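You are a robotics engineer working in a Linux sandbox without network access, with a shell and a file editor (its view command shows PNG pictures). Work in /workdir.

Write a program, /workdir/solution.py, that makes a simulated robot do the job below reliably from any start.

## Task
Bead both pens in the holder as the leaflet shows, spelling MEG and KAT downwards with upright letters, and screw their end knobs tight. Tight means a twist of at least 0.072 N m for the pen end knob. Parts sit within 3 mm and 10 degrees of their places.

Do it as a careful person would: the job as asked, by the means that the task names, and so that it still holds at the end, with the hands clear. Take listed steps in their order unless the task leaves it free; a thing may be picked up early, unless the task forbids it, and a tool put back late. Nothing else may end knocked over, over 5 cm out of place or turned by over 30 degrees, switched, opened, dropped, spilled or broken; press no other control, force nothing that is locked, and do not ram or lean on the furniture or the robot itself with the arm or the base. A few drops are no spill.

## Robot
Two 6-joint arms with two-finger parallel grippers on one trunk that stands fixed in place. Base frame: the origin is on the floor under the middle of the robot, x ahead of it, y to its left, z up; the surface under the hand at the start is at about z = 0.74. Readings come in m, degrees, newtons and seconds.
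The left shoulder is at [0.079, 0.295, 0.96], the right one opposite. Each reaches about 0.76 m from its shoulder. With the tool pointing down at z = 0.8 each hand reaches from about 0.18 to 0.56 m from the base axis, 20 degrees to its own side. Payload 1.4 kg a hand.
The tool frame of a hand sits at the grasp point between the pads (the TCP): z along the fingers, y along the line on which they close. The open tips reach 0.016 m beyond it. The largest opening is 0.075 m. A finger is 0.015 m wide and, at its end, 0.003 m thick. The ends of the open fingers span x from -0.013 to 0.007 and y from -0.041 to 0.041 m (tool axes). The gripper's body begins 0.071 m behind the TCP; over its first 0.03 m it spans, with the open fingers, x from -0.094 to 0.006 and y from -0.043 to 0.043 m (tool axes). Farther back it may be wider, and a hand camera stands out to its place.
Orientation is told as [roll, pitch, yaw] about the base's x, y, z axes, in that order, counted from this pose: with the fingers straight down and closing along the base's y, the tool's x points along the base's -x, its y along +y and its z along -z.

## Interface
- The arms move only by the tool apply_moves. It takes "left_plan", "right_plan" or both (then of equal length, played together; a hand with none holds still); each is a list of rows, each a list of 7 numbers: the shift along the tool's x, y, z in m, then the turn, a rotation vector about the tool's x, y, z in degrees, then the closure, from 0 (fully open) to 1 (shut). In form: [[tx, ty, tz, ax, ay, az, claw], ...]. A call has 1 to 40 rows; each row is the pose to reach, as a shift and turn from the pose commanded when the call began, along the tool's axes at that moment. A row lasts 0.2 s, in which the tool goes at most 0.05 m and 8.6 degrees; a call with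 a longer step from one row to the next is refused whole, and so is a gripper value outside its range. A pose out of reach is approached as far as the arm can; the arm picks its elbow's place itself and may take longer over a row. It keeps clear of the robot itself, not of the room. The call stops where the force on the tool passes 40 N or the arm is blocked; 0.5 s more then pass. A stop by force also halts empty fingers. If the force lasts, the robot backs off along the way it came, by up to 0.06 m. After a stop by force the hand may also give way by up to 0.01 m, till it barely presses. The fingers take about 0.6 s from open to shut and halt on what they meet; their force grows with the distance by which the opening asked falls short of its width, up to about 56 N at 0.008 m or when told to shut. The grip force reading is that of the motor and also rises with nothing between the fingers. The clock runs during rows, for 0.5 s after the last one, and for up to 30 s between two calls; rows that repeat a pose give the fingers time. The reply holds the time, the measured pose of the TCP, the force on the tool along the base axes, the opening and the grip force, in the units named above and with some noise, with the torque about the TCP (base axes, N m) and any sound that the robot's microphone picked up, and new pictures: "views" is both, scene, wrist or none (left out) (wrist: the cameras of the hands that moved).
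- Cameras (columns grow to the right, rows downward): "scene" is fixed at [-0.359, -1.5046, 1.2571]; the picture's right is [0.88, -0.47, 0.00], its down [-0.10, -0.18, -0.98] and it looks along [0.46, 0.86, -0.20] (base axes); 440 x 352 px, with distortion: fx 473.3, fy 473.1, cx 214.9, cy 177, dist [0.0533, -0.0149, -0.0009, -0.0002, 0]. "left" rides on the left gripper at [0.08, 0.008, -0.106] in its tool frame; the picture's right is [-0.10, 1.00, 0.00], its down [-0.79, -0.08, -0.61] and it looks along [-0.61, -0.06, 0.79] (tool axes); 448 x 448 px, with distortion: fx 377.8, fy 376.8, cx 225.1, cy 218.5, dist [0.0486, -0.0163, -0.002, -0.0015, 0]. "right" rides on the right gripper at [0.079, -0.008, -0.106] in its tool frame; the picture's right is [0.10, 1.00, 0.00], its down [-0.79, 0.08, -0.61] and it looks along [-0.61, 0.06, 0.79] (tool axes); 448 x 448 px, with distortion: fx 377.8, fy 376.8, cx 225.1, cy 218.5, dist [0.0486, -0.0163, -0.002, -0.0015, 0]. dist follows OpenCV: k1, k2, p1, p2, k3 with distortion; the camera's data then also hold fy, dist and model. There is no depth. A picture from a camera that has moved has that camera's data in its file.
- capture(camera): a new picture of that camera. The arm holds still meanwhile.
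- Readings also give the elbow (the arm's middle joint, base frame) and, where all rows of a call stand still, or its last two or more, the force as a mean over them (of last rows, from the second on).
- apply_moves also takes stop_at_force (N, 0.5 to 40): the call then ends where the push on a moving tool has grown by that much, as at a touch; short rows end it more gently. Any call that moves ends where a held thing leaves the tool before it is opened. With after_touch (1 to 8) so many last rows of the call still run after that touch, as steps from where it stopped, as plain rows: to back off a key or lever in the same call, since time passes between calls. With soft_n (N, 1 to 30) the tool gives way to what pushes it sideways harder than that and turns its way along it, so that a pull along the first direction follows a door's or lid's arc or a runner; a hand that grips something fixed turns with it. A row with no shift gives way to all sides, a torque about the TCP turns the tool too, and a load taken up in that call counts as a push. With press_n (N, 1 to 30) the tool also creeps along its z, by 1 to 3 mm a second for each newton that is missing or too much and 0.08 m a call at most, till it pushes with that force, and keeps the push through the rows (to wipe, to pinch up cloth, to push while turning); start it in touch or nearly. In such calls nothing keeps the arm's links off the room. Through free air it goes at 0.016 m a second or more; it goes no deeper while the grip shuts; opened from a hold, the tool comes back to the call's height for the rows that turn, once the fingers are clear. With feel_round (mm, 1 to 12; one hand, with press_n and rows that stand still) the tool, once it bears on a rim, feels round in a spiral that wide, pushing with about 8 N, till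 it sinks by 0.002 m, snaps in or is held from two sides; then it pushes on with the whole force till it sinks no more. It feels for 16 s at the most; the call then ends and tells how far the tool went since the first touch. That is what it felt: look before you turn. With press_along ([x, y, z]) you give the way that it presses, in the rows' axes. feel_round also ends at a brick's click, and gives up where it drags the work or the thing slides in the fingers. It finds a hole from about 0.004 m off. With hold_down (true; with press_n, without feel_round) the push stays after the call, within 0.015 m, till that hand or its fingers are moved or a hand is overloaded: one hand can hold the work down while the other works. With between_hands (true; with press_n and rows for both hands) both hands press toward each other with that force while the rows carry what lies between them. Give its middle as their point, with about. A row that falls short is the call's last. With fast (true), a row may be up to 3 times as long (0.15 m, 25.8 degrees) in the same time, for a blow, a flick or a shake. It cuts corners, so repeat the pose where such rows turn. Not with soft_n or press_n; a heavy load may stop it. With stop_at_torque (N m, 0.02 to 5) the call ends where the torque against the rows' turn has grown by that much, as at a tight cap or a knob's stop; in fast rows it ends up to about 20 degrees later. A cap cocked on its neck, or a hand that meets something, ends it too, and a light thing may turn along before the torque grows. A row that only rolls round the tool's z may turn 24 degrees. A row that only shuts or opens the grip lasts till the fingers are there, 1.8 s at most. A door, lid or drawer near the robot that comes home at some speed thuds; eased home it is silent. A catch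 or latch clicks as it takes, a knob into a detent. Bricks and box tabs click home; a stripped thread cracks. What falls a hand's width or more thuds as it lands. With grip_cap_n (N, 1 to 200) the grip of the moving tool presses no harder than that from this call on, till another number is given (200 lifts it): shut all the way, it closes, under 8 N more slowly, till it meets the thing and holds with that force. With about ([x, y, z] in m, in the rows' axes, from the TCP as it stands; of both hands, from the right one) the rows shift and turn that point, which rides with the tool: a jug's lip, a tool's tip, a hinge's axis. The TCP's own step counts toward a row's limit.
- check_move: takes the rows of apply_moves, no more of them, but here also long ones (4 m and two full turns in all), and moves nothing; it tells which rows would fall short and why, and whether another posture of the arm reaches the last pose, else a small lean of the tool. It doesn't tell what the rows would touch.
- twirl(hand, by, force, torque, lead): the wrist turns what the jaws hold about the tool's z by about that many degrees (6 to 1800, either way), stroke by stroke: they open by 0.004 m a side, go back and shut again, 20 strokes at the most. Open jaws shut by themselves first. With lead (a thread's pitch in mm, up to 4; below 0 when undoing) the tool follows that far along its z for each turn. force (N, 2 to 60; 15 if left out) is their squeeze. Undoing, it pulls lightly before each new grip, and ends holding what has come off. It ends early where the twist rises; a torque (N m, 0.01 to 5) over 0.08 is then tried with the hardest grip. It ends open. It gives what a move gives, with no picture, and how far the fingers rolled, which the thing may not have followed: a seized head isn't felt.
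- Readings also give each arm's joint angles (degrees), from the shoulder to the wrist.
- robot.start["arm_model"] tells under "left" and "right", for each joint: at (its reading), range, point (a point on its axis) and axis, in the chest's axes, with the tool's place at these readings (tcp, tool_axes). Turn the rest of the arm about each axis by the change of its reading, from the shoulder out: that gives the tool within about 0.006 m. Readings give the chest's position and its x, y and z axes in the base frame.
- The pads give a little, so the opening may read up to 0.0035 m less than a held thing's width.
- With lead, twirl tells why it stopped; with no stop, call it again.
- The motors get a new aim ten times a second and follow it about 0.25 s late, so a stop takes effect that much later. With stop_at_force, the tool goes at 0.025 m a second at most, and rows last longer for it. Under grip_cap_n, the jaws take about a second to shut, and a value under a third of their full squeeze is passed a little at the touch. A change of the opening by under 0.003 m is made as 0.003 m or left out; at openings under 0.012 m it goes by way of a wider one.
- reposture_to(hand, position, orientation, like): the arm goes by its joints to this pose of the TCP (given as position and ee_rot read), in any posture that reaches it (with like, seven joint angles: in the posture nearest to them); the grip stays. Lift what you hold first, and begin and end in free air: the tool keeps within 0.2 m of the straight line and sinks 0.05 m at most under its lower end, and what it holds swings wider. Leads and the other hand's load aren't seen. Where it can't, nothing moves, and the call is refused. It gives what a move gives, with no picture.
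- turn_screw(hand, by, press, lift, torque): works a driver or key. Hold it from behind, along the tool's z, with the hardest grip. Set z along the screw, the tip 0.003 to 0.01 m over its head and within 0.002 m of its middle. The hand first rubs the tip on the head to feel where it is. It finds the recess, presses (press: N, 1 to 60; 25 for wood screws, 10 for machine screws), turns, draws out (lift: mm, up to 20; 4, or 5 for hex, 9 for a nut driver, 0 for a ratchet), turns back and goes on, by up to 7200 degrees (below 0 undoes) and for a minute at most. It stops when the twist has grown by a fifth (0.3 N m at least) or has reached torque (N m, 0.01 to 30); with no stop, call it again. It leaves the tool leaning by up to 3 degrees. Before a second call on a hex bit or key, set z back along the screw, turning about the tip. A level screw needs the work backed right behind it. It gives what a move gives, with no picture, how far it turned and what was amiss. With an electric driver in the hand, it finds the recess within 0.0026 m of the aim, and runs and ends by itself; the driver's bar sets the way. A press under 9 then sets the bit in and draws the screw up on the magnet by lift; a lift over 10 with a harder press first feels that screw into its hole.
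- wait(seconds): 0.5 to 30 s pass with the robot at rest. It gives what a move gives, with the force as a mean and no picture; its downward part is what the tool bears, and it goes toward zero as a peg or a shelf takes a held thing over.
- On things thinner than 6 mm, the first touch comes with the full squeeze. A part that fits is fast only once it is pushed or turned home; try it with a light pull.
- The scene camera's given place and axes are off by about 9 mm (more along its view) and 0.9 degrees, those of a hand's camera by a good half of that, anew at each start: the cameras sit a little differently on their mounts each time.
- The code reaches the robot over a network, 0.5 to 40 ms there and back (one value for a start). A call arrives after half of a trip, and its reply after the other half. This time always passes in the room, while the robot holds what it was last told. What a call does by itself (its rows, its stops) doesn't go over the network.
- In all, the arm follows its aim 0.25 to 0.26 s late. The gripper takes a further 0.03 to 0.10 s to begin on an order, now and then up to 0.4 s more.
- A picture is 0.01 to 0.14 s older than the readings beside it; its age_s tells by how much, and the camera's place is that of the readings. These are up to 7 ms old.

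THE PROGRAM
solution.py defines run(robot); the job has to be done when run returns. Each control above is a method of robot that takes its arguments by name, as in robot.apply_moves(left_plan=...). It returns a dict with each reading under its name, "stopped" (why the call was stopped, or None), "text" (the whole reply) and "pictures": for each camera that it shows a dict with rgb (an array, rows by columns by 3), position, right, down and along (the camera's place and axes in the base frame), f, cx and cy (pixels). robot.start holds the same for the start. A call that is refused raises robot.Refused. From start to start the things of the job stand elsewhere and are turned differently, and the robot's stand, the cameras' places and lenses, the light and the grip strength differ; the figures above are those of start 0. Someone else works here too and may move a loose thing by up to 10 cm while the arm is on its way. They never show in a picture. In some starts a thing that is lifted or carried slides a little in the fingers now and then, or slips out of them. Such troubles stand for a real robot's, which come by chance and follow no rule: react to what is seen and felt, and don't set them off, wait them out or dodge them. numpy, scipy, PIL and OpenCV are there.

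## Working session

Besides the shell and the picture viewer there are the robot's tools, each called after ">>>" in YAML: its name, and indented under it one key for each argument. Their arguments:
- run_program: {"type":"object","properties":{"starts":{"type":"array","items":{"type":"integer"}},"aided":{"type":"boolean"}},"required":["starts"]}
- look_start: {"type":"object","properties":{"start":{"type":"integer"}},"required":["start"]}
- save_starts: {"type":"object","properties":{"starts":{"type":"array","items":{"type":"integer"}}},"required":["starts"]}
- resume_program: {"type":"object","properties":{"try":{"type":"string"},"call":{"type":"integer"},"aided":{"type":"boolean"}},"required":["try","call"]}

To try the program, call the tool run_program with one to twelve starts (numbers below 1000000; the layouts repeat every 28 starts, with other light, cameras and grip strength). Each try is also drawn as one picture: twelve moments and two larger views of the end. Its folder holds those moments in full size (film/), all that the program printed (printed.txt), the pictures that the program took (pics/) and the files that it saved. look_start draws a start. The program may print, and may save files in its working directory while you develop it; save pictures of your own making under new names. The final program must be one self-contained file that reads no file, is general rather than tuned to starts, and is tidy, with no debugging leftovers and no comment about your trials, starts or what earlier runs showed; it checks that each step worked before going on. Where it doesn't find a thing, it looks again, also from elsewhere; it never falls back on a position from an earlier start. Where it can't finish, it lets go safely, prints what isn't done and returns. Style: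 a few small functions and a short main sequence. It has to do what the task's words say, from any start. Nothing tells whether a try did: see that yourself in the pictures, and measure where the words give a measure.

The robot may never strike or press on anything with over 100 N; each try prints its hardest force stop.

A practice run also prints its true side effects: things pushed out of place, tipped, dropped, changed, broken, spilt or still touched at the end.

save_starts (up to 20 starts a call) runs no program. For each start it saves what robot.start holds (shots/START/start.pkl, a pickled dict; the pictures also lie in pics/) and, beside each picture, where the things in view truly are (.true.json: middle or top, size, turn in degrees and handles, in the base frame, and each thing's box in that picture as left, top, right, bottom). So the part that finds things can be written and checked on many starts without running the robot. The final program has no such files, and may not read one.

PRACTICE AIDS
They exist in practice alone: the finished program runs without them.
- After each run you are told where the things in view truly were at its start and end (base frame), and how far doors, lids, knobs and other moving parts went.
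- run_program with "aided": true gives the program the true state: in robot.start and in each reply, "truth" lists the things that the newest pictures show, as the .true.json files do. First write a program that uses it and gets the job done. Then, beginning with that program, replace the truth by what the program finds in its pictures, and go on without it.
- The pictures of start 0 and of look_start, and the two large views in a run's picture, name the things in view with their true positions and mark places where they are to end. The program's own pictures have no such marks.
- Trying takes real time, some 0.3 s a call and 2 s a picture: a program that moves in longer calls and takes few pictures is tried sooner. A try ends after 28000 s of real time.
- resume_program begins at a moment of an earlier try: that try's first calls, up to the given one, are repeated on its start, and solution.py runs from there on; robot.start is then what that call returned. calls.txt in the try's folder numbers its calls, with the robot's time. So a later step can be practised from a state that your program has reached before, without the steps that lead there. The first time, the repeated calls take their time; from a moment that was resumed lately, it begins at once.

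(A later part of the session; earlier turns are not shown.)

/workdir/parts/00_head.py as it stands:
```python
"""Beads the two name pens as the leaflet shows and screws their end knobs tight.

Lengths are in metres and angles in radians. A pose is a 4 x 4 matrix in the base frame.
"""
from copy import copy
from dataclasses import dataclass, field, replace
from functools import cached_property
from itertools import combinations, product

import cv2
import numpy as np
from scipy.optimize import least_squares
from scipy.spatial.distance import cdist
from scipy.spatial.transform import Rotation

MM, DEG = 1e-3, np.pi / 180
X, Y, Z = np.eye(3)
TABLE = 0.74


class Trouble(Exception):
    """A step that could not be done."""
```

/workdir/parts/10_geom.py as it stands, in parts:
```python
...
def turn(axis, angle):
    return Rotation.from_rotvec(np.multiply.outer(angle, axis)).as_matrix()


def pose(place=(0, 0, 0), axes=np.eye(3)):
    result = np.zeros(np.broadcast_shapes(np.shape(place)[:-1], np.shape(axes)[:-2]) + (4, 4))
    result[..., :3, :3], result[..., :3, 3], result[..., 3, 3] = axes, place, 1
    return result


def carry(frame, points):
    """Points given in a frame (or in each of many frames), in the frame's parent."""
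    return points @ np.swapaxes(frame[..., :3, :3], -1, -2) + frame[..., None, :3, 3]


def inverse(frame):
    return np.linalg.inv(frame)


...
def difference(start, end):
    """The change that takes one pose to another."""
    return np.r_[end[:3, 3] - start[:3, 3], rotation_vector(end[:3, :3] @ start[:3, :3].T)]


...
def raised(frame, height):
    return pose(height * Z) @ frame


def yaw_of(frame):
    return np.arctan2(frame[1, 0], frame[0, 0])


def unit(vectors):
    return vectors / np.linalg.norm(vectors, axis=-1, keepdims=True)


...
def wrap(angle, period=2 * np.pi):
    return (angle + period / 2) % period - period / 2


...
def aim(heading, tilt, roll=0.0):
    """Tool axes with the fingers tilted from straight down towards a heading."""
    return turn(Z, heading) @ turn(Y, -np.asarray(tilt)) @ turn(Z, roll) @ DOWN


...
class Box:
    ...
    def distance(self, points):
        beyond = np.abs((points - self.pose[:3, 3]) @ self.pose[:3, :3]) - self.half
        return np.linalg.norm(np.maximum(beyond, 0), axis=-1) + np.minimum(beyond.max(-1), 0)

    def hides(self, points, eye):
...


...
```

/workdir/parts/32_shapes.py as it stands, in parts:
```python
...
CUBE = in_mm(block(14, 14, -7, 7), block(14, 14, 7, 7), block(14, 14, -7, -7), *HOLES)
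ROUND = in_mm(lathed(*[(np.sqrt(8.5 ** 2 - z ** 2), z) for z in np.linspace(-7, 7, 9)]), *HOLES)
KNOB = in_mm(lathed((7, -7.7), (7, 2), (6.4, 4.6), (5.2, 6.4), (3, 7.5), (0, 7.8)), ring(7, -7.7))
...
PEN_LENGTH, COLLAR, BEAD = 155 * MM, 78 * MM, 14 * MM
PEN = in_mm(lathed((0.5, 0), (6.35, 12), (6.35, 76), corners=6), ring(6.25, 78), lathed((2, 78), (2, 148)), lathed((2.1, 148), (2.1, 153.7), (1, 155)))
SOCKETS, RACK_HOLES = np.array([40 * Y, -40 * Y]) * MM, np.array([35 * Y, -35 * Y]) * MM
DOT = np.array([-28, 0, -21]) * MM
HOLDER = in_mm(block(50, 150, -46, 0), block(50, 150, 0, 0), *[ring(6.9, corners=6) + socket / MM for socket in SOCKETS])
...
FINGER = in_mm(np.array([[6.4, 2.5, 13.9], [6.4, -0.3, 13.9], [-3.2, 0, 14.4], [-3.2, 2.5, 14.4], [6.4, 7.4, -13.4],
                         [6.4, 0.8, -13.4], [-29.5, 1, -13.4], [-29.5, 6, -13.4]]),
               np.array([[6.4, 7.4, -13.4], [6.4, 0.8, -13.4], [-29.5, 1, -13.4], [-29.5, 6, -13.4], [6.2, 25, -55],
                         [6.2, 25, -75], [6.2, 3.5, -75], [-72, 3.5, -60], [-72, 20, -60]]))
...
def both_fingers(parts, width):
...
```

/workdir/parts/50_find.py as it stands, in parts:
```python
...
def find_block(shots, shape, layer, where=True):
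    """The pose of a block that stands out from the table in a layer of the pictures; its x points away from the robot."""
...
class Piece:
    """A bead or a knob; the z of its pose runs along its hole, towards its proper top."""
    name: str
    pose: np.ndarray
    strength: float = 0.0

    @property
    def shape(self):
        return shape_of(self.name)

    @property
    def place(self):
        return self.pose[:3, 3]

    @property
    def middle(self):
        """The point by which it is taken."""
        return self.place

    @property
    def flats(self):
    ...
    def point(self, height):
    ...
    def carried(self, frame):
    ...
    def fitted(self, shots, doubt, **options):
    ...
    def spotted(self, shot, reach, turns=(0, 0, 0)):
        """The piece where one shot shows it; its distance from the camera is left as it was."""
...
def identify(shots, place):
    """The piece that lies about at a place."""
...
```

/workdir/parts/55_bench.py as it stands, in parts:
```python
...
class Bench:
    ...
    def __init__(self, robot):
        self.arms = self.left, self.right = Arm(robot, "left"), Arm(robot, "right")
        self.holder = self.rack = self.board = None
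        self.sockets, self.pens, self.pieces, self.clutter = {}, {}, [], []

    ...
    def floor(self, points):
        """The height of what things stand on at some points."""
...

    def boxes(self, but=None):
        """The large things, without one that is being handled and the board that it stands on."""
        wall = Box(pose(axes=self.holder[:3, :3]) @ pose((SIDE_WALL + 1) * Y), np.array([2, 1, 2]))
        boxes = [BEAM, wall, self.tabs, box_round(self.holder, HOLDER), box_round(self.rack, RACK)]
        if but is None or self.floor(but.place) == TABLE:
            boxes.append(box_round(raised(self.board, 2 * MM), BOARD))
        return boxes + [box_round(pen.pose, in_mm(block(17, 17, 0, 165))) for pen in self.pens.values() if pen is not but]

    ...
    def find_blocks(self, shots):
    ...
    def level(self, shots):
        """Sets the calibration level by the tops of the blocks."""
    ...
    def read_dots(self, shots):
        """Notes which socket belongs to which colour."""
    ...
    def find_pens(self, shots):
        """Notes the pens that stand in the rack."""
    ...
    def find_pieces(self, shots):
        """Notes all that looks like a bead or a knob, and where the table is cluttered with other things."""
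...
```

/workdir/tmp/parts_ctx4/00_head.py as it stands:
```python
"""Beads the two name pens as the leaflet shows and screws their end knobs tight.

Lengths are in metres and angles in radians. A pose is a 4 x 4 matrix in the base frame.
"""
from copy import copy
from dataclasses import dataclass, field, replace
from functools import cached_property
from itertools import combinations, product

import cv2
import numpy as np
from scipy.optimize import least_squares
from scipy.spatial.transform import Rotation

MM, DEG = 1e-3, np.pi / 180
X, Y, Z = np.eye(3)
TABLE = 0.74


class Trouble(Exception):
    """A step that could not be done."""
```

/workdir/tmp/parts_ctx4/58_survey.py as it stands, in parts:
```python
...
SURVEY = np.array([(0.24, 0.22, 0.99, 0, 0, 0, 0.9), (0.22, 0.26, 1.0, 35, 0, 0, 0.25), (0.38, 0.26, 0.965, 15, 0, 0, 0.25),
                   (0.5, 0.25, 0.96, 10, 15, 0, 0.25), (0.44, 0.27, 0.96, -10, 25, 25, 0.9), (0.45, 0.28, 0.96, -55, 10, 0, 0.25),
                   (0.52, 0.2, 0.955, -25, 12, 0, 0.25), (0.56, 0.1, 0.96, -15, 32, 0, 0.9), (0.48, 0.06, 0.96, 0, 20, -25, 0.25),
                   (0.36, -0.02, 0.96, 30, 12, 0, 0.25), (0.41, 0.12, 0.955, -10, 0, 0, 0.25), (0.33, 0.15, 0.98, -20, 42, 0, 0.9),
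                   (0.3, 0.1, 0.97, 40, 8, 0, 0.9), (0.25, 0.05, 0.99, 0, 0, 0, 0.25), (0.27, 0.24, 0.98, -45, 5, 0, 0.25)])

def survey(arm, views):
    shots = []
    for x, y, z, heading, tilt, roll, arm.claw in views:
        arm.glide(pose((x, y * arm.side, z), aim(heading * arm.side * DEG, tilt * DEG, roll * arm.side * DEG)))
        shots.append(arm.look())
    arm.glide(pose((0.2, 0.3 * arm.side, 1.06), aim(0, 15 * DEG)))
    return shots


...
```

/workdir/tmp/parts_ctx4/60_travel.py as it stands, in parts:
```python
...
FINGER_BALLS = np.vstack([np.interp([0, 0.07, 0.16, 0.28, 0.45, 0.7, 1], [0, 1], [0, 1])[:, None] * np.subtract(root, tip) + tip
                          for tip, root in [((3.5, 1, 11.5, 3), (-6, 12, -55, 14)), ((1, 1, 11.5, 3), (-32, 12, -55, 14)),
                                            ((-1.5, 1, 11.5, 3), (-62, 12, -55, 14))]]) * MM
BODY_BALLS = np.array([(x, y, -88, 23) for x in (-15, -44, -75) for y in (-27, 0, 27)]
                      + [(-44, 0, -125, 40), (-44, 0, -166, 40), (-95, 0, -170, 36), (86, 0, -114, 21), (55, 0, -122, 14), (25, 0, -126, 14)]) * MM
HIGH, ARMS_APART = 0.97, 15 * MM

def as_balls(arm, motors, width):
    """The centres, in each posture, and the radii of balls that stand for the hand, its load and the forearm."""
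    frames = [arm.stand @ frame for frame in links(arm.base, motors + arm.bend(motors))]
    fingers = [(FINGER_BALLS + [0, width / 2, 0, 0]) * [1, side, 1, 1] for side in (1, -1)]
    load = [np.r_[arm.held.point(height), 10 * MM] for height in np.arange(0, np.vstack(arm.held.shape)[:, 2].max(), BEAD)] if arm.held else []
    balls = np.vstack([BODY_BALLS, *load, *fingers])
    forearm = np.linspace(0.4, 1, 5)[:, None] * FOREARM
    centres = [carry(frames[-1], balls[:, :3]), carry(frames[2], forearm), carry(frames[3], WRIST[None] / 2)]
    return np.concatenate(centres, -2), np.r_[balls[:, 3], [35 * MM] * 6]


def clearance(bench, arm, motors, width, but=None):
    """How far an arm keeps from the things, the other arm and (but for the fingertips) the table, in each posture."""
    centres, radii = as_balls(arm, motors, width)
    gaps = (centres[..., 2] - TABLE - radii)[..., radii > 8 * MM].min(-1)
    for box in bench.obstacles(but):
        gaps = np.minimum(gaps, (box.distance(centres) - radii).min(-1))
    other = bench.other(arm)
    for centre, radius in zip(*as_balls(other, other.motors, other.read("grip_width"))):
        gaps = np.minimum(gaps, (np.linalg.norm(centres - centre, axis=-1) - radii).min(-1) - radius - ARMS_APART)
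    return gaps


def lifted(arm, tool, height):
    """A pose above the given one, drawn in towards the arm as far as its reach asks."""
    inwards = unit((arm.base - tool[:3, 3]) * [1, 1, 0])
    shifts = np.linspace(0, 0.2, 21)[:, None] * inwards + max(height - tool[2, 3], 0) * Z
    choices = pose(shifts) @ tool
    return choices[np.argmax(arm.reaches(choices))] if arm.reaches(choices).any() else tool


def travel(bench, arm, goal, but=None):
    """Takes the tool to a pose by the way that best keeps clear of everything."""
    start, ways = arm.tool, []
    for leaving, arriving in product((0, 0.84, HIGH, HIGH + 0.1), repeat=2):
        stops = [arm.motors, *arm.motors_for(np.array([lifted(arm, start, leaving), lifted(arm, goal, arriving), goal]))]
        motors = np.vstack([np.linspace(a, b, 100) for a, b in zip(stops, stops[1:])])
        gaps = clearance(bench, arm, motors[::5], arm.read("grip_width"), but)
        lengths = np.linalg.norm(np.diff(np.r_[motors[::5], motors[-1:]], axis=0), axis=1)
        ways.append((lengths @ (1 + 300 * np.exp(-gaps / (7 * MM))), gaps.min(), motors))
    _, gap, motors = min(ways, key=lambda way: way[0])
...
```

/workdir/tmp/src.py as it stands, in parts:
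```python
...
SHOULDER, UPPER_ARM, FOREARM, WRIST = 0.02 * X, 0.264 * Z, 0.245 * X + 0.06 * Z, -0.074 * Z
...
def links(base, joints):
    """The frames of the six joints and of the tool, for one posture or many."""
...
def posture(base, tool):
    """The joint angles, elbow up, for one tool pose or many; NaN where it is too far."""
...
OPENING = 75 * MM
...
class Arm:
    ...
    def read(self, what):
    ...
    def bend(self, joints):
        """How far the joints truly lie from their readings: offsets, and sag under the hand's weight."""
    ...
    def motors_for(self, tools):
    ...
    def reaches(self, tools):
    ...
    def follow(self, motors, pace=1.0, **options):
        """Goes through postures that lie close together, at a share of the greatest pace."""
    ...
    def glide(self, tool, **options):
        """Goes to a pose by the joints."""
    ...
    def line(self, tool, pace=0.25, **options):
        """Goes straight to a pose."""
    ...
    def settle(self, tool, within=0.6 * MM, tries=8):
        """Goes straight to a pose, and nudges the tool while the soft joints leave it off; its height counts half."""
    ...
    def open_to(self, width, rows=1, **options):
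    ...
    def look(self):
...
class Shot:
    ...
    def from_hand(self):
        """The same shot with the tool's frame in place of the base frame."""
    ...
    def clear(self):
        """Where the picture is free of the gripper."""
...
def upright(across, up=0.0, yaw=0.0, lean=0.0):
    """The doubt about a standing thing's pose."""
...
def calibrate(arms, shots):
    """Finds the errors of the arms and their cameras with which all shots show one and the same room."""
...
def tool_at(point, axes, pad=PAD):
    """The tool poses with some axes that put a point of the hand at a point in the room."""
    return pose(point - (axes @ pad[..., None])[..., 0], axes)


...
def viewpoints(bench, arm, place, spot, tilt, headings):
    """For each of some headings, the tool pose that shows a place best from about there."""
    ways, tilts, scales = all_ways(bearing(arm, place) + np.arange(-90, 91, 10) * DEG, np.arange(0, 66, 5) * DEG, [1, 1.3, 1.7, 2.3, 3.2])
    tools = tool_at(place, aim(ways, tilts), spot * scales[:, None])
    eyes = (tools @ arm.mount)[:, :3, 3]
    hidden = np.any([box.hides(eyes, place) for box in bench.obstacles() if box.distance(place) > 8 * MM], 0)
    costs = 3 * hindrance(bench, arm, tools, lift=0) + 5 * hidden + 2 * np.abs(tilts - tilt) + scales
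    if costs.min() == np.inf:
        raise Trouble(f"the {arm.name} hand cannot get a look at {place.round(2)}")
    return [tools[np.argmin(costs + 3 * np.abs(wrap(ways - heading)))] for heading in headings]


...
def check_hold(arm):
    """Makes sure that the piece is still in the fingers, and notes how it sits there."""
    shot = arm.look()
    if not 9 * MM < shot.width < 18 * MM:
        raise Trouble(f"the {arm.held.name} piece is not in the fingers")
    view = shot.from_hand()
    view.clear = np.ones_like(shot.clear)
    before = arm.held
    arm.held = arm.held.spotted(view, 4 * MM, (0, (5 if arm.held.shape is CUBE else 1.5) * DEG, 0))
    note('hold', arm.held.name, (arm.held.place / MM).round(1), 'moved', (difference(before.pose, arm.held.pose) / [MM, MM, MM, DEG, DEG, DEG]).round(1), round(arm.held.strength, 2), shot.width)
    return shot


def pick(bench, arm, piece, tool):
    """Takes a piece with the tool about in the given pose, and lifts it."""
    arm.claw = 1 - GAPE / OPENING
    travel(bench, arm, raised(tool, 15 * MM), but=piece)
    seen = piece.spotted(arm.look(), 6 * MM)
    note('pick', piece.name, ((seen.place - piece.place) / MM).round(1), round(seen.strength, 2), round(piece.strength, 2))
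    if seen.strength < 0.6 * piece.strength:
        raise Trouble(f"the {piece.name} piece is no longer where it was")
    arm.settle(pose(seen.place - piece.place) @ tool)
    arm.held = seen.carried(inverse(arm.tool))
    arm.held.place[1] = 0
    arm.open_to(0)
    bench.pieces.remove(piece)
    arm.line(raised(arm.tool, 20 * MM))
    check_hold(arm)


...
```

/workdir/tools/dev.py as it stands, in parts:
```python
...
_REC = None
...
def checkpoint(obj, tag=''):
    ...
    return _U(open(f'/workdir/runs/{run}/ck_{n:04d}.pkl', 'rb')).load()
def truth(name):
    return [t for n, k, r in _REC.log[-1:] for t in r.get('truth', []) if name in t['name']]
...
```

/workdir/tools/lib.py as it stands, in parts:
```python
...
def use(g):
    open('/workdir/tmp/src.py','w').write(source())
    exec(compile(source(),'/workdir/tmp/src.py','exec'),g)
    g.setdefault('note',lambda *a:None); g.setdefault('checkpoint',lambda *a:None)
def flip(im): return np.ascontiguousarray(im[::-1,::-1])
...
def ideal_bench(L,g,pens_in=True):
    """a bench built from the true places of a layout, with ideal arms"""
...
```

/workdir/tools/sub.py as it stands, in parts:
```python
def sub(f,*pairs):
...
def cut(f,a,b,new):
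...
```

View /workdir/tmp/a.png

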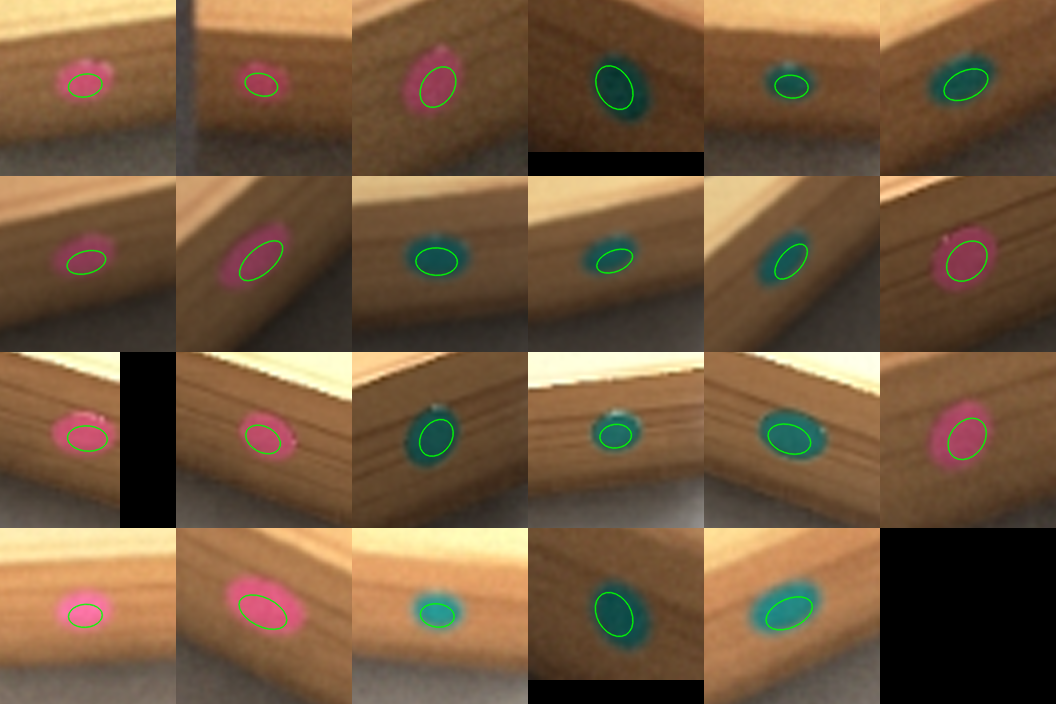

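```bash
cd /workdir && sed -i 's/DOT = np.array(\[-28, 0, -21\])/DOT = np.array([-28, 0, -20])/' parts/32_shapes.py && cat > tools/ed.py <<'EOF'
from sub import *
cut('58_survey.py','def survey(',None,'''def resting(arm):
    return pose((0.2, 0.3 * arm.side, 1.06), aim(0, 15 * DEG))


def sweep(arm, swing):
    """Shots of the table from well above the things, with the pattern swung about the arm's shoulder."""
    shots, swung = [], pose(arm.base, turn(Z, swing)) @ pose(-arm.base)
    for x, y, z, heading, tilt, roll, arm.claw in SURVEY:
        arm.glide(swung @ pose((x, y * arm.side, z), aim(heading * arm.side * DEG, tilt * DEG, roll * arm.side * DEG)))
        shots.append(arm.look())
    arm.glide(resting(arm))
    return shots


def survey(bench, inwards):
    return [shot for arm in bench.arms for shot in sweep(arm, -arm.side * inwards)]


def survey_aside(bench, inwards):
    """More shots where the work stands off to one side."""
    arm = bench.left if bench.heading > 0 else bench.right
    return sweep(arm, bench.heading - arm.side * inwards) if abs(bench.heading) > 20 * DEG else []


def take_stock(bench, inwards):
    """Calibrates the arms and finds everything."""
    for arm in bench.arms:
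        arm.glide(resting(arm))
    shots = survey(bench, inwards)
    calibrate(bench.arms, shots)
    bench.holder = find_block(shots, HOLDER, woodness)
    more = survey_aside(bench, inwards)
    if more:
        shots += more
        calibrate(bench.arms, shots)
        bench.holder = find_block(shots, HOLDER, woodness)
    bench.find_blocks(shots)
    bench.level(shots)
    bench.read_dots(shots)
    bench.find_pens(shots)
    bench.find_pieces(shots)
    checkpoint((bench, shots), 'survey')
    if set(bench.sockets) != set(NAMES):
        raise Trouble("the dots on the holder were not read")


def look_again(bench):
    """Finds the loose things anew, from other places than before."""
    bench.looks += 1
    inwards = bench.looks % 3 * 7 * DEG
    park(bench)
    shots = survey(bench, inwards) + survey_aside(bench, inwards)
    bench.find_blocks(shots)
    bench.find_pens(shots)
    bench.find_pieces(shots)
    checkpoint((bench, shots), 'again')


''')
sub('55_bench.py','self.sockets, self.pens, self.pieces, self.clutter = {}, {}, [], []','self.sockets, self.pens, self.pieces, self.clutter, self.looks = {}, {}, [], [], 0')
sub('00_head.py','''TABLE = 0.74
''','''TABLE = 0.74
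# The leaflet: the beads of each pen from the bottom up, which spell MEG and KAT from the top down.
NAMES = {"pink": ("white", "green", "yellow", "red", "white"), "teal": ("black", "blue", "purple", "orange", "black")}
''')
cut('60_travel.py','def as_balls(',None,'''def as_balls(arm, motors, width):
    """The centres, in each posture, and the radii of balls that stand for the hand, its load and the forearm."""
    frames = [arm.stand @ frame for frame in links(arm.base, motors + arm.bend(motors))]
    fingers = [(FINGER_BALLS + [0, width / 2, 0, 0]) * [1, side, 1, 1] for side in (1, -1)]
    load = [np.r_[arm.held.point(height), 8 * MM] for height in np.arange(0, np.vstack(arm.held.shape)[:, 2].max(), BEAD)] if arm.held else []
    balls = np.vstack([BODY_BALLS, *load, *fingers])
    forearm = np.linspace(0.4, 1, 5)[:, None] * FOREARM
    centres = [carry(frames[-1], balls[:, :3]), carry(frames[2], forearm), carry(frames[3], WRIST[None] / 2)]
    return np.concatenate(centres, -2), np.r_[balls[:, 3], [35 * MM] * 6]


def clearance(bench, arm, motors, width, but=None):
    """How far an arm keeps from the things, the other arm and (but for the fingertips) the table, in each posture."""
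    centres, radii = as_balls(arm, motors, width)
    other = bench.other(arm)
    balls = np.r_[bench.balls(but), np.column_stack(as_balls(other, other.motors, other.read("grip_width"))) + [0, 0, 0, ARMS_APART]]
    distances = [np.where(radii > 8 * MM, centres[..., 2] - bench.floor(centres), 1)] + [box.distance(centres) for box in bench.boxes(but)]
    distances.append([(cdist(own, balls[:, :3]) - balls[:, 3]).min(1) for own in centres])
    return (np.min(distances, 0) - radii).min(-1)


def lifted(arm, tool, height):
    """A pose above the given one, drawn in towards the arm as far as its reach asks."""
    inwards = unit((arm.base - tool[:3, 3]) * [1, 1, 0])
    shifts = np.linspace(0, 0.2, 21)[:, None] * inwards + max(height - tool[2, 3], 0) * Z
    choices = pose(shifts) @ tool
    return choices[np.argmax(arm.reaches(choices))] if arm.reaches(choices).any() else tool


def travel(bench, arm, goal, but=None):
    """Takes the tool to a pose by the way that best keeps clear of everything."""
    start, ways = arm.tool, []
    width = max(arm.read("grip_width"), OPENING * (1 - arm.claw))
    for leaving, arriving in product((0, 0.84, HIGH, HIGH + 0.1), repeat=2):
        stops = [arm.motors, *arm.motors_for(np.array([lifted(arm, start, leaving), lifted(arm, goal, arriving), goal]))]
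        motors = np.vstack([np.linspace(a, b, 100) for a, b in zip(stops, stops[1:])])
        gaps = clearance(bench, arm, motors[::4], width, but)
        lengths = np.linalg.norm(np.diff(np.r_[motors[::4], motors[-1:]], axis=0), axis=1)
        ways.append((lengths @ (1 + 300 * np.exp(-gaps / (7 * MM))), gaps.min(), motors))
    _, gap, motors = min(ways, key=lambda way: way[0])
    note('travel', arm.name, goal[:3, 3].round(3), 'gap', round(gap / MM)) if gap < 8 * MM else 0
    stopped = arm.follow(motors)
    if stopped or np.linalg.norm(difference(arm.tool, goal)[:3]) > 25 * MM:
        raise Trouble(f"the {arm.name} arm was held up on its way")


def park(bench, *arms):
    for arm in arms or bench.arms:
        if np.linalg.norm(difference(arm.tool, resting(arm))[:3]) > 30 * MM:
            travel(bench, arm, resting(arm))


''')
EOF
cd tools && python3 ed.py && cd .. && cat > parts/65_grasp.py <<'EOF'
# ---------------------------------------------------------------- looking closely

# Points in the tool's frame: where a thing sits in the pads, and where things are seen well from near and from farther off.
PAD, NEAR, FAR = np.array([[2.2, 0, 9.9], [15, 0, 50], [-20, 0, 145]]) * MM
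GAPE = 28 * MM


def tool_at(point, axes, pad=PAD):
    """The tool poses with some axes that put a point of the hand at a point in the room."""
    return pose(point - (axes @ pad[..., None])[..., 0], axes)


def all_ways(*choices):
    return [values.ravel() for values in np.meshgrid(*choices)]


def bearing(arm, place):
    return np.arctan2(*(place - arm.base)[1::-1])


def hindrance(bench, arm, tools, but=None, approach=0 * Z):
    """For each tool pose a cost that grows near other things, there and on the approach; infinite where the hand cannot be."""
    pairs, costs = np.array([tools, pose(approach) @ tools]), np.full(len(tools), np.inf)
    usable = arm.reaches(pairs.reshape(-1, 4, 4)).reshape(2, -1).all(0)
    if usable.any():
        motors = arm.motors_for(pairs[:, usable].reshape(-1, 4, 4))
        gaps = clearance(bench, arm, motors, GAPE, but).reshape(2, -1).min(0)
        costs[usable] = np.where(gaps > 0, 20 * np.exp(-np.abs(gaps) / (3 * MM)), np.inf)
    return costs


def viewpoints(bench, arm, place, spot, tilt, headings):
    """For each of some headings, the tool pose that shows a place best from about there."""
    ways, tilts, scales = all_ways(bearing(arm, place) + np.arange(-90, 91, 10) * DEG, np.arange(0, 66, 5) * DEG, [1, 1.3, 1.7, 2.3, 3.2])
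    tools = tool_at(place, aim(ways, tilts), spot * scales[:, None])
    eyes = (tools @ arm.mount)[:, :3, 3]
    hidden = np.any([box.hides(eyes, place) for box in bench.boxes() if box.distance(place) > 8 * MM], 0)
    costs = 3 * hindrance(bench, arm, tools) + 5 * hidden + 2 * np.abs(tilts - tilt) + scales
    if costs.min() == np.inf:
        raise Trouble(f"the {arm.name} hand cannot get a look at {place.round(2)}")
    return [tools[np.argmin(costs + 3 * np.abs(wrap(ways - heading)))] for heading in headings]


def look_round(bench, arm, place, spot=NEAR, sides=(-40, 40, 0)):
    """Shots of a place from several sides."""
    shots, arm.claw = [], 0.4
    for tool in viewpoints(bench, arm, place, spot, 35 * DEG, bearing(arm, place) + np.array(sides) * DEG):
        travel(bench, arm, tool)
        shots.append(arm.look())
    return shots


def examine(bench, arm, piece):
    """Takes a close look at what was noted as a piece; returns what is there, or None."""
    shots = look_round(bench, arm, piece.place)
    seen = identify(shots, piece.fitted(shots, upright(3 * MM, 3 * MM), reach=8, wobble=1.5).place)
    note('examine', piece.name, '->', seen.name, seen.place, ((seen.place - piece.place) / MM).round(1), 'up', seen.pose[2, 2].round(1), round(seen.strength, 2), 'true', true_offset(seen))
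    checkpoint((shots, piece, seen), 'close')
    bench.pieces.remove(piece)
    if seen.strength < (1 if seen.shape is CUBE else 0.4):
        return None
    if abs(seen.place[2] - BEAD / 2 - bench.floor(seen.place)) > 7 * MM:
        bench.clutter.append(seen.place)
        return None
    bench.pieces.append(seen)
    return seen


# ---------------------------------------------------------------- taking hold and setting down

def squared_up(piece, tools):
    """The piece's axes, seen from each tool once the pads lie flat on it, and the angles by which they turn it."""
    axes = np.swapaxes(tools[..., :3, :3], -1, -2) @ piece.pose[:3, :3]
    flats = (axes @ piece.flats[np.argmax(axes[..., 1, :] @ piece.flats.T, -1), :, None])[..., 0]
    angles = np.arccos(np.minimum(flats[..., 1], 1)) * (piece.shape is not ROUND)
    return turn(unit(np.cross(flats, Y) + 1e-12), angles) @ axes, angles


def lean_of(piece, axes):
    """The tilt of the tool at which a piece, held with the given axes, is nearest to upright."""
    lean = np.arctan2(-axes[..., 0, 2], -axes[..., 2, 2])
    return wrap(lean, np.pi) if piece.shape is ROUND else lean


def fits(bench, arm, piece, axes, socket):
    """Whether a piece, held with the given axes, can be brought upright to its place over a socket."""
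    leans = np.reshape(lean_of(piece, axes), -1)
    low, high = (43 * DEG, 56 * DEG) if piece.shape is PEN else (22 * DEG, 54 * DEG)
    tools = tool_at(socket + (0.08 if piece.shape is PEN else 0.135) * Z, aim(np.full(len(leans), bench.heading), leans))
    return (np.abs(axes[..., 1, 2]) < 0.06) & (leans > low) & (leans < high) & arm.reaches(pose(4 * MM * bench.holder[:3, 0]) @ tools)


def over_floor(tools, floor):
    """Tool poses, raised where a fingertip would be under a height."""
    tips = carry(tools, np.vstack(both_fingers(FINGER[:1], 17 * MM)))[..., 2].min(-1)
    return pose(np.maximum(floor - tips, 0)[:, None] * Z) @ tools


def approach_to(piece, tools):
    """The shift from each grasp to where the hand waits before it: over a bead, and before a standing pen."""
    return -30 * MM * unit(tools[..., :3, 2] * [1, 1, 0] + 1e-9) if piece.shape is PEN and piece.stands else 16 * MM * Z


def best_grasp(bench, arm, piece, socket):
    """The cost and the tool pose of the best grasp: one that fits the pen, else one that stands the piece up, else any."""
    side = min((piece.pose[:3, :3] @ piece.flats.T).T, key=lambda flat: abs(flat[2]))
    headings, tilts, rolls = all_ways(np.arctan2(side[1], side[0]) + np.arange(0, 360, 10) * DEG,
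                                      np.arange(-40, 71, 5) * DEG, np.array([0, 15, -15, 30, -30, 45, -45, 60, -60]) * DEG)
    tools = over_floor(tool_at(piece.middle, aim(headings, tilts, rolls)), piece.middle[2] - BEAD / 2)
    axes, twists = squared_up(piece, tools)
    leans = lean_of(piece, axes)
    costs = np.where(np.abs(leans - 5 * DEG) < 56 * DEG, 6, 12) + 15 * axes[:, 1, 2] ** 2
    costs = np.where(fits(bench, arm, piece, axes, socket) & (rolls == 0), 3 * np.abs(leans - piece.best_lean), costs)
    costs += (60 if piece.shape is PEN else 12) * twists ** 2 + 15 * tools[:, 2, 1] ** 2 + 0.5 * wrap(headings - bearing(arm, piece.place)) ** 2
    costs += hindrance(bench, arm, tools, piece, approach_to(piece, tools))
    k = np.argmin(costs); note('  grasp', arm.name, piece.name, round(costs[k], 1), 'h/t/r/twist/lean', (np.array([wrap(headings[k]), tilts[k], rolls[k], twists[k], leans[k]]) / DEG).round())
    return costs.min(), tools[np.argmin(costs)]


def holds(arm):
    return arm.held is not None and 7 * MM < arm.read("grip_width") < 20 * MM


def check_hold(arm):
    """Makes sure that the piece is still in the fingers, and notes how it sits there."""
    shot = arm.look()
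    if not holds(arm):
        raise Trouble(f"the {arm.held.name} piece is not in the fingers")
    view = shot.from_hand()
    view.clear = np.ones_like(shot.clear)
    before = arm.held
    arm.held = arm.held.spotted(view, 4 * MM, (0, (5 if arm.held.shape is CUBE else 1.5) * DEG, 0))
    note('hold', arm.held.name, (arm.held.middle / MM).round(1), 'moved', (difference(before.pose, arm.held.pose) / [MM, MM, MM, DEG, DEG, DEG]).round(1), round(arm.held.strength, 2), shot.width, 'true', true_offset(arm.held.carried(arm.tool)))
    return shot


def pick(bench, arm, piece, tool):
    """Takes a piece with the tool about in the given pose, and lifts it clear."""
    arm.claw = 1 - GAPE / OPENING
    travel(bench, arm, pose(approach_to(piece, tool)) @ tool, but=None if piece.shape is PEN else piece)
    seen = piece.spotted(arm.look(), 6 * MM)
    note('pick', piece.name, ((seen.middle - piece.middle) / MM).round(1), round(seen.strength, 2), round(piece.strength, 2))
    if seen.strength < 0.5 * piece.strength:
        raise Trouble(f"the {piece.name} piece is no longer where it was")
    arm.settle(pose(seen.middle - piece.middle) @ tool, within=0.8 * MM)
    axes, middle = squared_up(seen, arm.tool)[0], seen.carried(inverse(arm.tool)).middle * [1, 0, 1]
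    arm.held = replace(seen, pose=pose(middle, axes) @ pose(-seen.carried(inverse(seen.pose)).middle))
    arm.open_to(0, grip_cap_n=200)
    bench.forget(piece)
    arm.line(raised(arm.tool, 55 * MM if piece.shape is PEN else 20 * MM))
    check_hold(arm)


def free_spot(bench, arm):
    """A free place on the table before the holder that an arm reaches from all sides."""
    along, aside = all_ways(np.arange(-0.23, -0.09, 0.01), np.arange(-0.5, 0.3, 0.01))
    spots = carry(bench.holder, np.c_[along, aside, 0 * along]) * [1, 1, 0] + (TABLE + BEAD / 2) * Z
    room = np.min([box.distance(spots) for box in bench.boxes()] + [np.linalg.norm(spots - ball[:3], axis=1) for ball in bench.balls()], 0)
    return spots[np.argmin(np.exp(-room / (25 * MM)) + 3 * np.abs(np.linalg.norm((spots - arm.base)[:, :2], axis=1) - 0.32))]


def set_down(bench, arm):
    """Sets the held piece on a free spot: upright if it can, else with its top towards the arm."""
    spot, held = free_spot(bench, arm), arm.held
    headings, tilts, rolls = all_ways(np.arange(-90, 91, 15) * DEG, np.arange(-40, 51, 5) * DEG, np.arange(-60, 61, 15) * DEG)
    axes = aim(bearing(arm, spot) + headings, tilts, rolls)
    ups = axes @ held.pose[:3, 2]
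    slants = np.arccos(np.clip(np.abs(ups[:, 2]) if held.shape is ROUND else ups[:, 2], -1, 1))
    lowest = ((held.shape[0] + held.place @ held.pose[:3, :3]) @ np.swapaxes(axes @ held.pose[:3, :3], 1, 2))[..., 2].min(1)
    tools = tool_at(spot, axes, held.middle)
    tools[:, 2, 3] = TABLE - lowest
    tools = over_floor(tools, TABLE)
    costs = 25 * wrap(slants, np.pi / 2) ** 2 + 7 * np.round(slants / (np.pi / 2)) + 2 * ups @ unit((spot - arm.base) * [1, 1, 0]) * (slants > 1)
    costs += 10 * tools[:, 2, 1] ** 2 + 0.3 * headings ** 2 + 0.3 * rolls ** 2 + hindrance(bench, arm, tools, approach=25 * MM * Z)
    tool = tools[np.argmin(costs)]
    k = np.argmin(costs); note('set down', held.name, spot, round(costs[k], 1), 'h/t/r/slant', (np.array([headings[k], tilts[k], rolls[k], slants[k]]) / DEG).round())
    travel(bench, arm, raised(tool, 25 * MM))
    arm.settle(tool, within=1.5 * MM)
    bench.remember(arm.held.carried(arm.tool))
    release(arm, 25 * MM * Z)


def release(arm, way):
    """Opens the fingers and draws them back."""
    arm.open_to(GAPE)
    arm.held = None
    arm.line(pose(way) @ arm.tool)


EOF
cat > tools/ed.py <<'EOF'
from sub import *
sub('10_geom.py','Rotation.from_rotvec(np.multiply.outer(angle, axis))','Rotation.from_rotvec(np.asarray(angle)[..., None] * axis)')
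sub('55_bench.py','''    def boxes(self''','''    def remember(self, piece):
        if piece.shape is PEN:
            self.pens[piece.name] = piece
        else:
            self.pieces.append(piece)

    def forget(self, piece):
        self.pens = {name: pen for name, pen in self.pens.items() if pen is not piece}
        self.pieces = [other for other in self.pieces if other is not piece]

    def boxes(self''')
sub('50_find.py','''    @property
    def mouth(self):''','''    @property
    def best_lean(self):
        """The tilt of the tool that suits it best."""
        return (47 if self.shape is PEN else 42 if self.shape is KNOB else 33) * DEG

    @property
    def mouth(self):''')
sub('65_grasp.py','    bench.pieces.remove(piece)\n','    bench.forget(piece)\n','    bench.pieces.append(seen)\n','    bench.remember(seen)\n')
s=open('/workdir/tools/dev.py').read()
s=s.replace("def truth(name):","""def true_offset(piece):
    key = piece.name + ' pen' if piece.shape is PEN else 'knob' if piece.name == 'knob' else piece.name + ' '
    place = piece.point(PEN_LENGTH / 2) if piece.shape is PEN else piece.place
    T = [t for n, k, r in _REC.log[-1:] for t in r.get('truth', []) if key in t['name'] and (piece.shape is PEN or not t['name'].endswith('pen'))]
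    if not T: return None
    t = min(T, key=lambda t: np.linalg.norm(t['centre'] - place))
    return ((t['centre'] - place) / MM).round(), 'yaw', t['yaw'], round(yaw_of(piece.pose) / DEG), 'tilt', t['tilt'], round(np.arccos(np.clip(piece.pose[2, 2], -1, 1)) / DEG)
def truth(name):""")
open('/workdir/tools/dev.py','w').write(s)
s=open('/workdir/tools/lib.py').read()
s=s.replace("g.setdefault('checkpoint',lambda *a:None)","g.setdefault('checkpoint',lambda *a:None); g.setdefault('true_offset',lambda *a:None)")
open('/workdir/tools/lib.py','w').write(s)
EOF
cd tools && python3 ed.py && cat > t46.py <<'EOF'
from lib import *
import time
use(globals())
N=[]
def note(*a): N.append(a)
for L in map(int,sys.argv[1:]):
    out=[];b=ideal_bench(L,globals(),True);t0=time.time()
    for p in b.pieces:
        if p.name in('pink','teal'): continue
        k=0 if p.name in('white','green','yellow','red') else 1
        N.clear();r=[best_grasp(b,a,p,carry(b.holder,SOCKETS)[k])[0] for a in b.arms];n=N[np.argmin(r)]
        if min(r)>3: out.append(f'{p.name} {n[1][0]} {n[3]} {n[5].astype(int).tolist()}'.replace(', ',' '))
    print(L,round(time.time()-t0),'; '.join(out),flush=True)
EOF
(python3 t46.py $(seq 0 13) > ../tmp/o1 2>&1 & python3 t46.py $(seq 14 27) > ../tmp/o2 2>&1; wait); cat ../tmp/o1 ../tmp/o2
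```

```text
0 8 white l 11.0 [-59 50 -30 0 46]; blue r 6.8 [11 45 0 20 45]; green r 6.8 [49 45 0 10 45]
1 6 red l 4.1 [-99 45 0 20 45]; knob r 12.1 [14 40 0 0 130]
2 8 yellow r 5.3 [8 45 0 0 45]; red l 4.8 [-63 40 0 30 40]
3 8 white r 6.0 [8 35 0 0 35]; black l 9.2 [-58 25 45 0 18]; orange r 10.4 [-9 50 -30 23 46]
4 7 green r 19.5 [-99 -30 30 39 59]; red l 10.9 [-40 50 -30 24 44]; purple l 10.4 [-63 25 30 21 24]
5 8 yellow r 5.3 [14 45 0 0 45]
6 7 
7 8 yellow r 6.1 [-16 35 0 0 35]; white r 6.0 [11 20 0 0 20]
8 9 
9 7 black l 6.6 [-2 0 30 0 0]
10 7 red l 3.6 [-49 35 0 20 35]; white r 8.9 [17 45 15 0 44]; orange r 31.6 [35 60 45 38 50]
11 7 white r 28.1 [26 65 60 0 47]; black l 9.0 [-2 45 15 0 44]; orange r 6.5 [27 45 0 0 45]
12 9 purple l 6.9 [12 30 0 30 30]
13 9 
14 8 green r 6.2 [47 40 0 0 40]; yellow r 6.1 [30 20 0 0 20]; red l 6.9 [-62 45 0 40 45]
15 7 
16 8 yellow l 3.4 [-46 45 0 10 45]; white r 6.0 [11 25 0 0 25]; black l 5.0 [-100 45 0 0 45]
17 8 
18 8 green r 6.4 [-41 0 -60 0 0]; knob r 9.3 [36 25 -45 18 19]
19 8 yellow r 22.5 [-39 -10 -45 8 49]; black r 6.4 [1 15 -15 0 15]
20 8 yellow r 4.6 [64 45 0 20 45]
21 9 purple r 10.0 [67 35 -30 17 32]
22 8 white r 5.5 [61 45 0 0 45]
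23 8 red r 12.9 [72 35 -45 26 28]; black l 7.2 [-54 45 -15 0 44]
24 9 orange r 11.9 [-10 50 -30 30 50]; black r 3.5 [26 45 0 0 45]
25 8 white l 10.3 [-2 30 -45 0 22]; green r 9.7 [37 45 30 22 39]
26 7 green r 6.1 [30 35 0 0 35]; yellow r 6.2 [-30 25 0 0 25]; purple l 8.6 [-16 15 30 22 12]; orange r 19.3 [17 50 -45 33 -49]
27 8 
```

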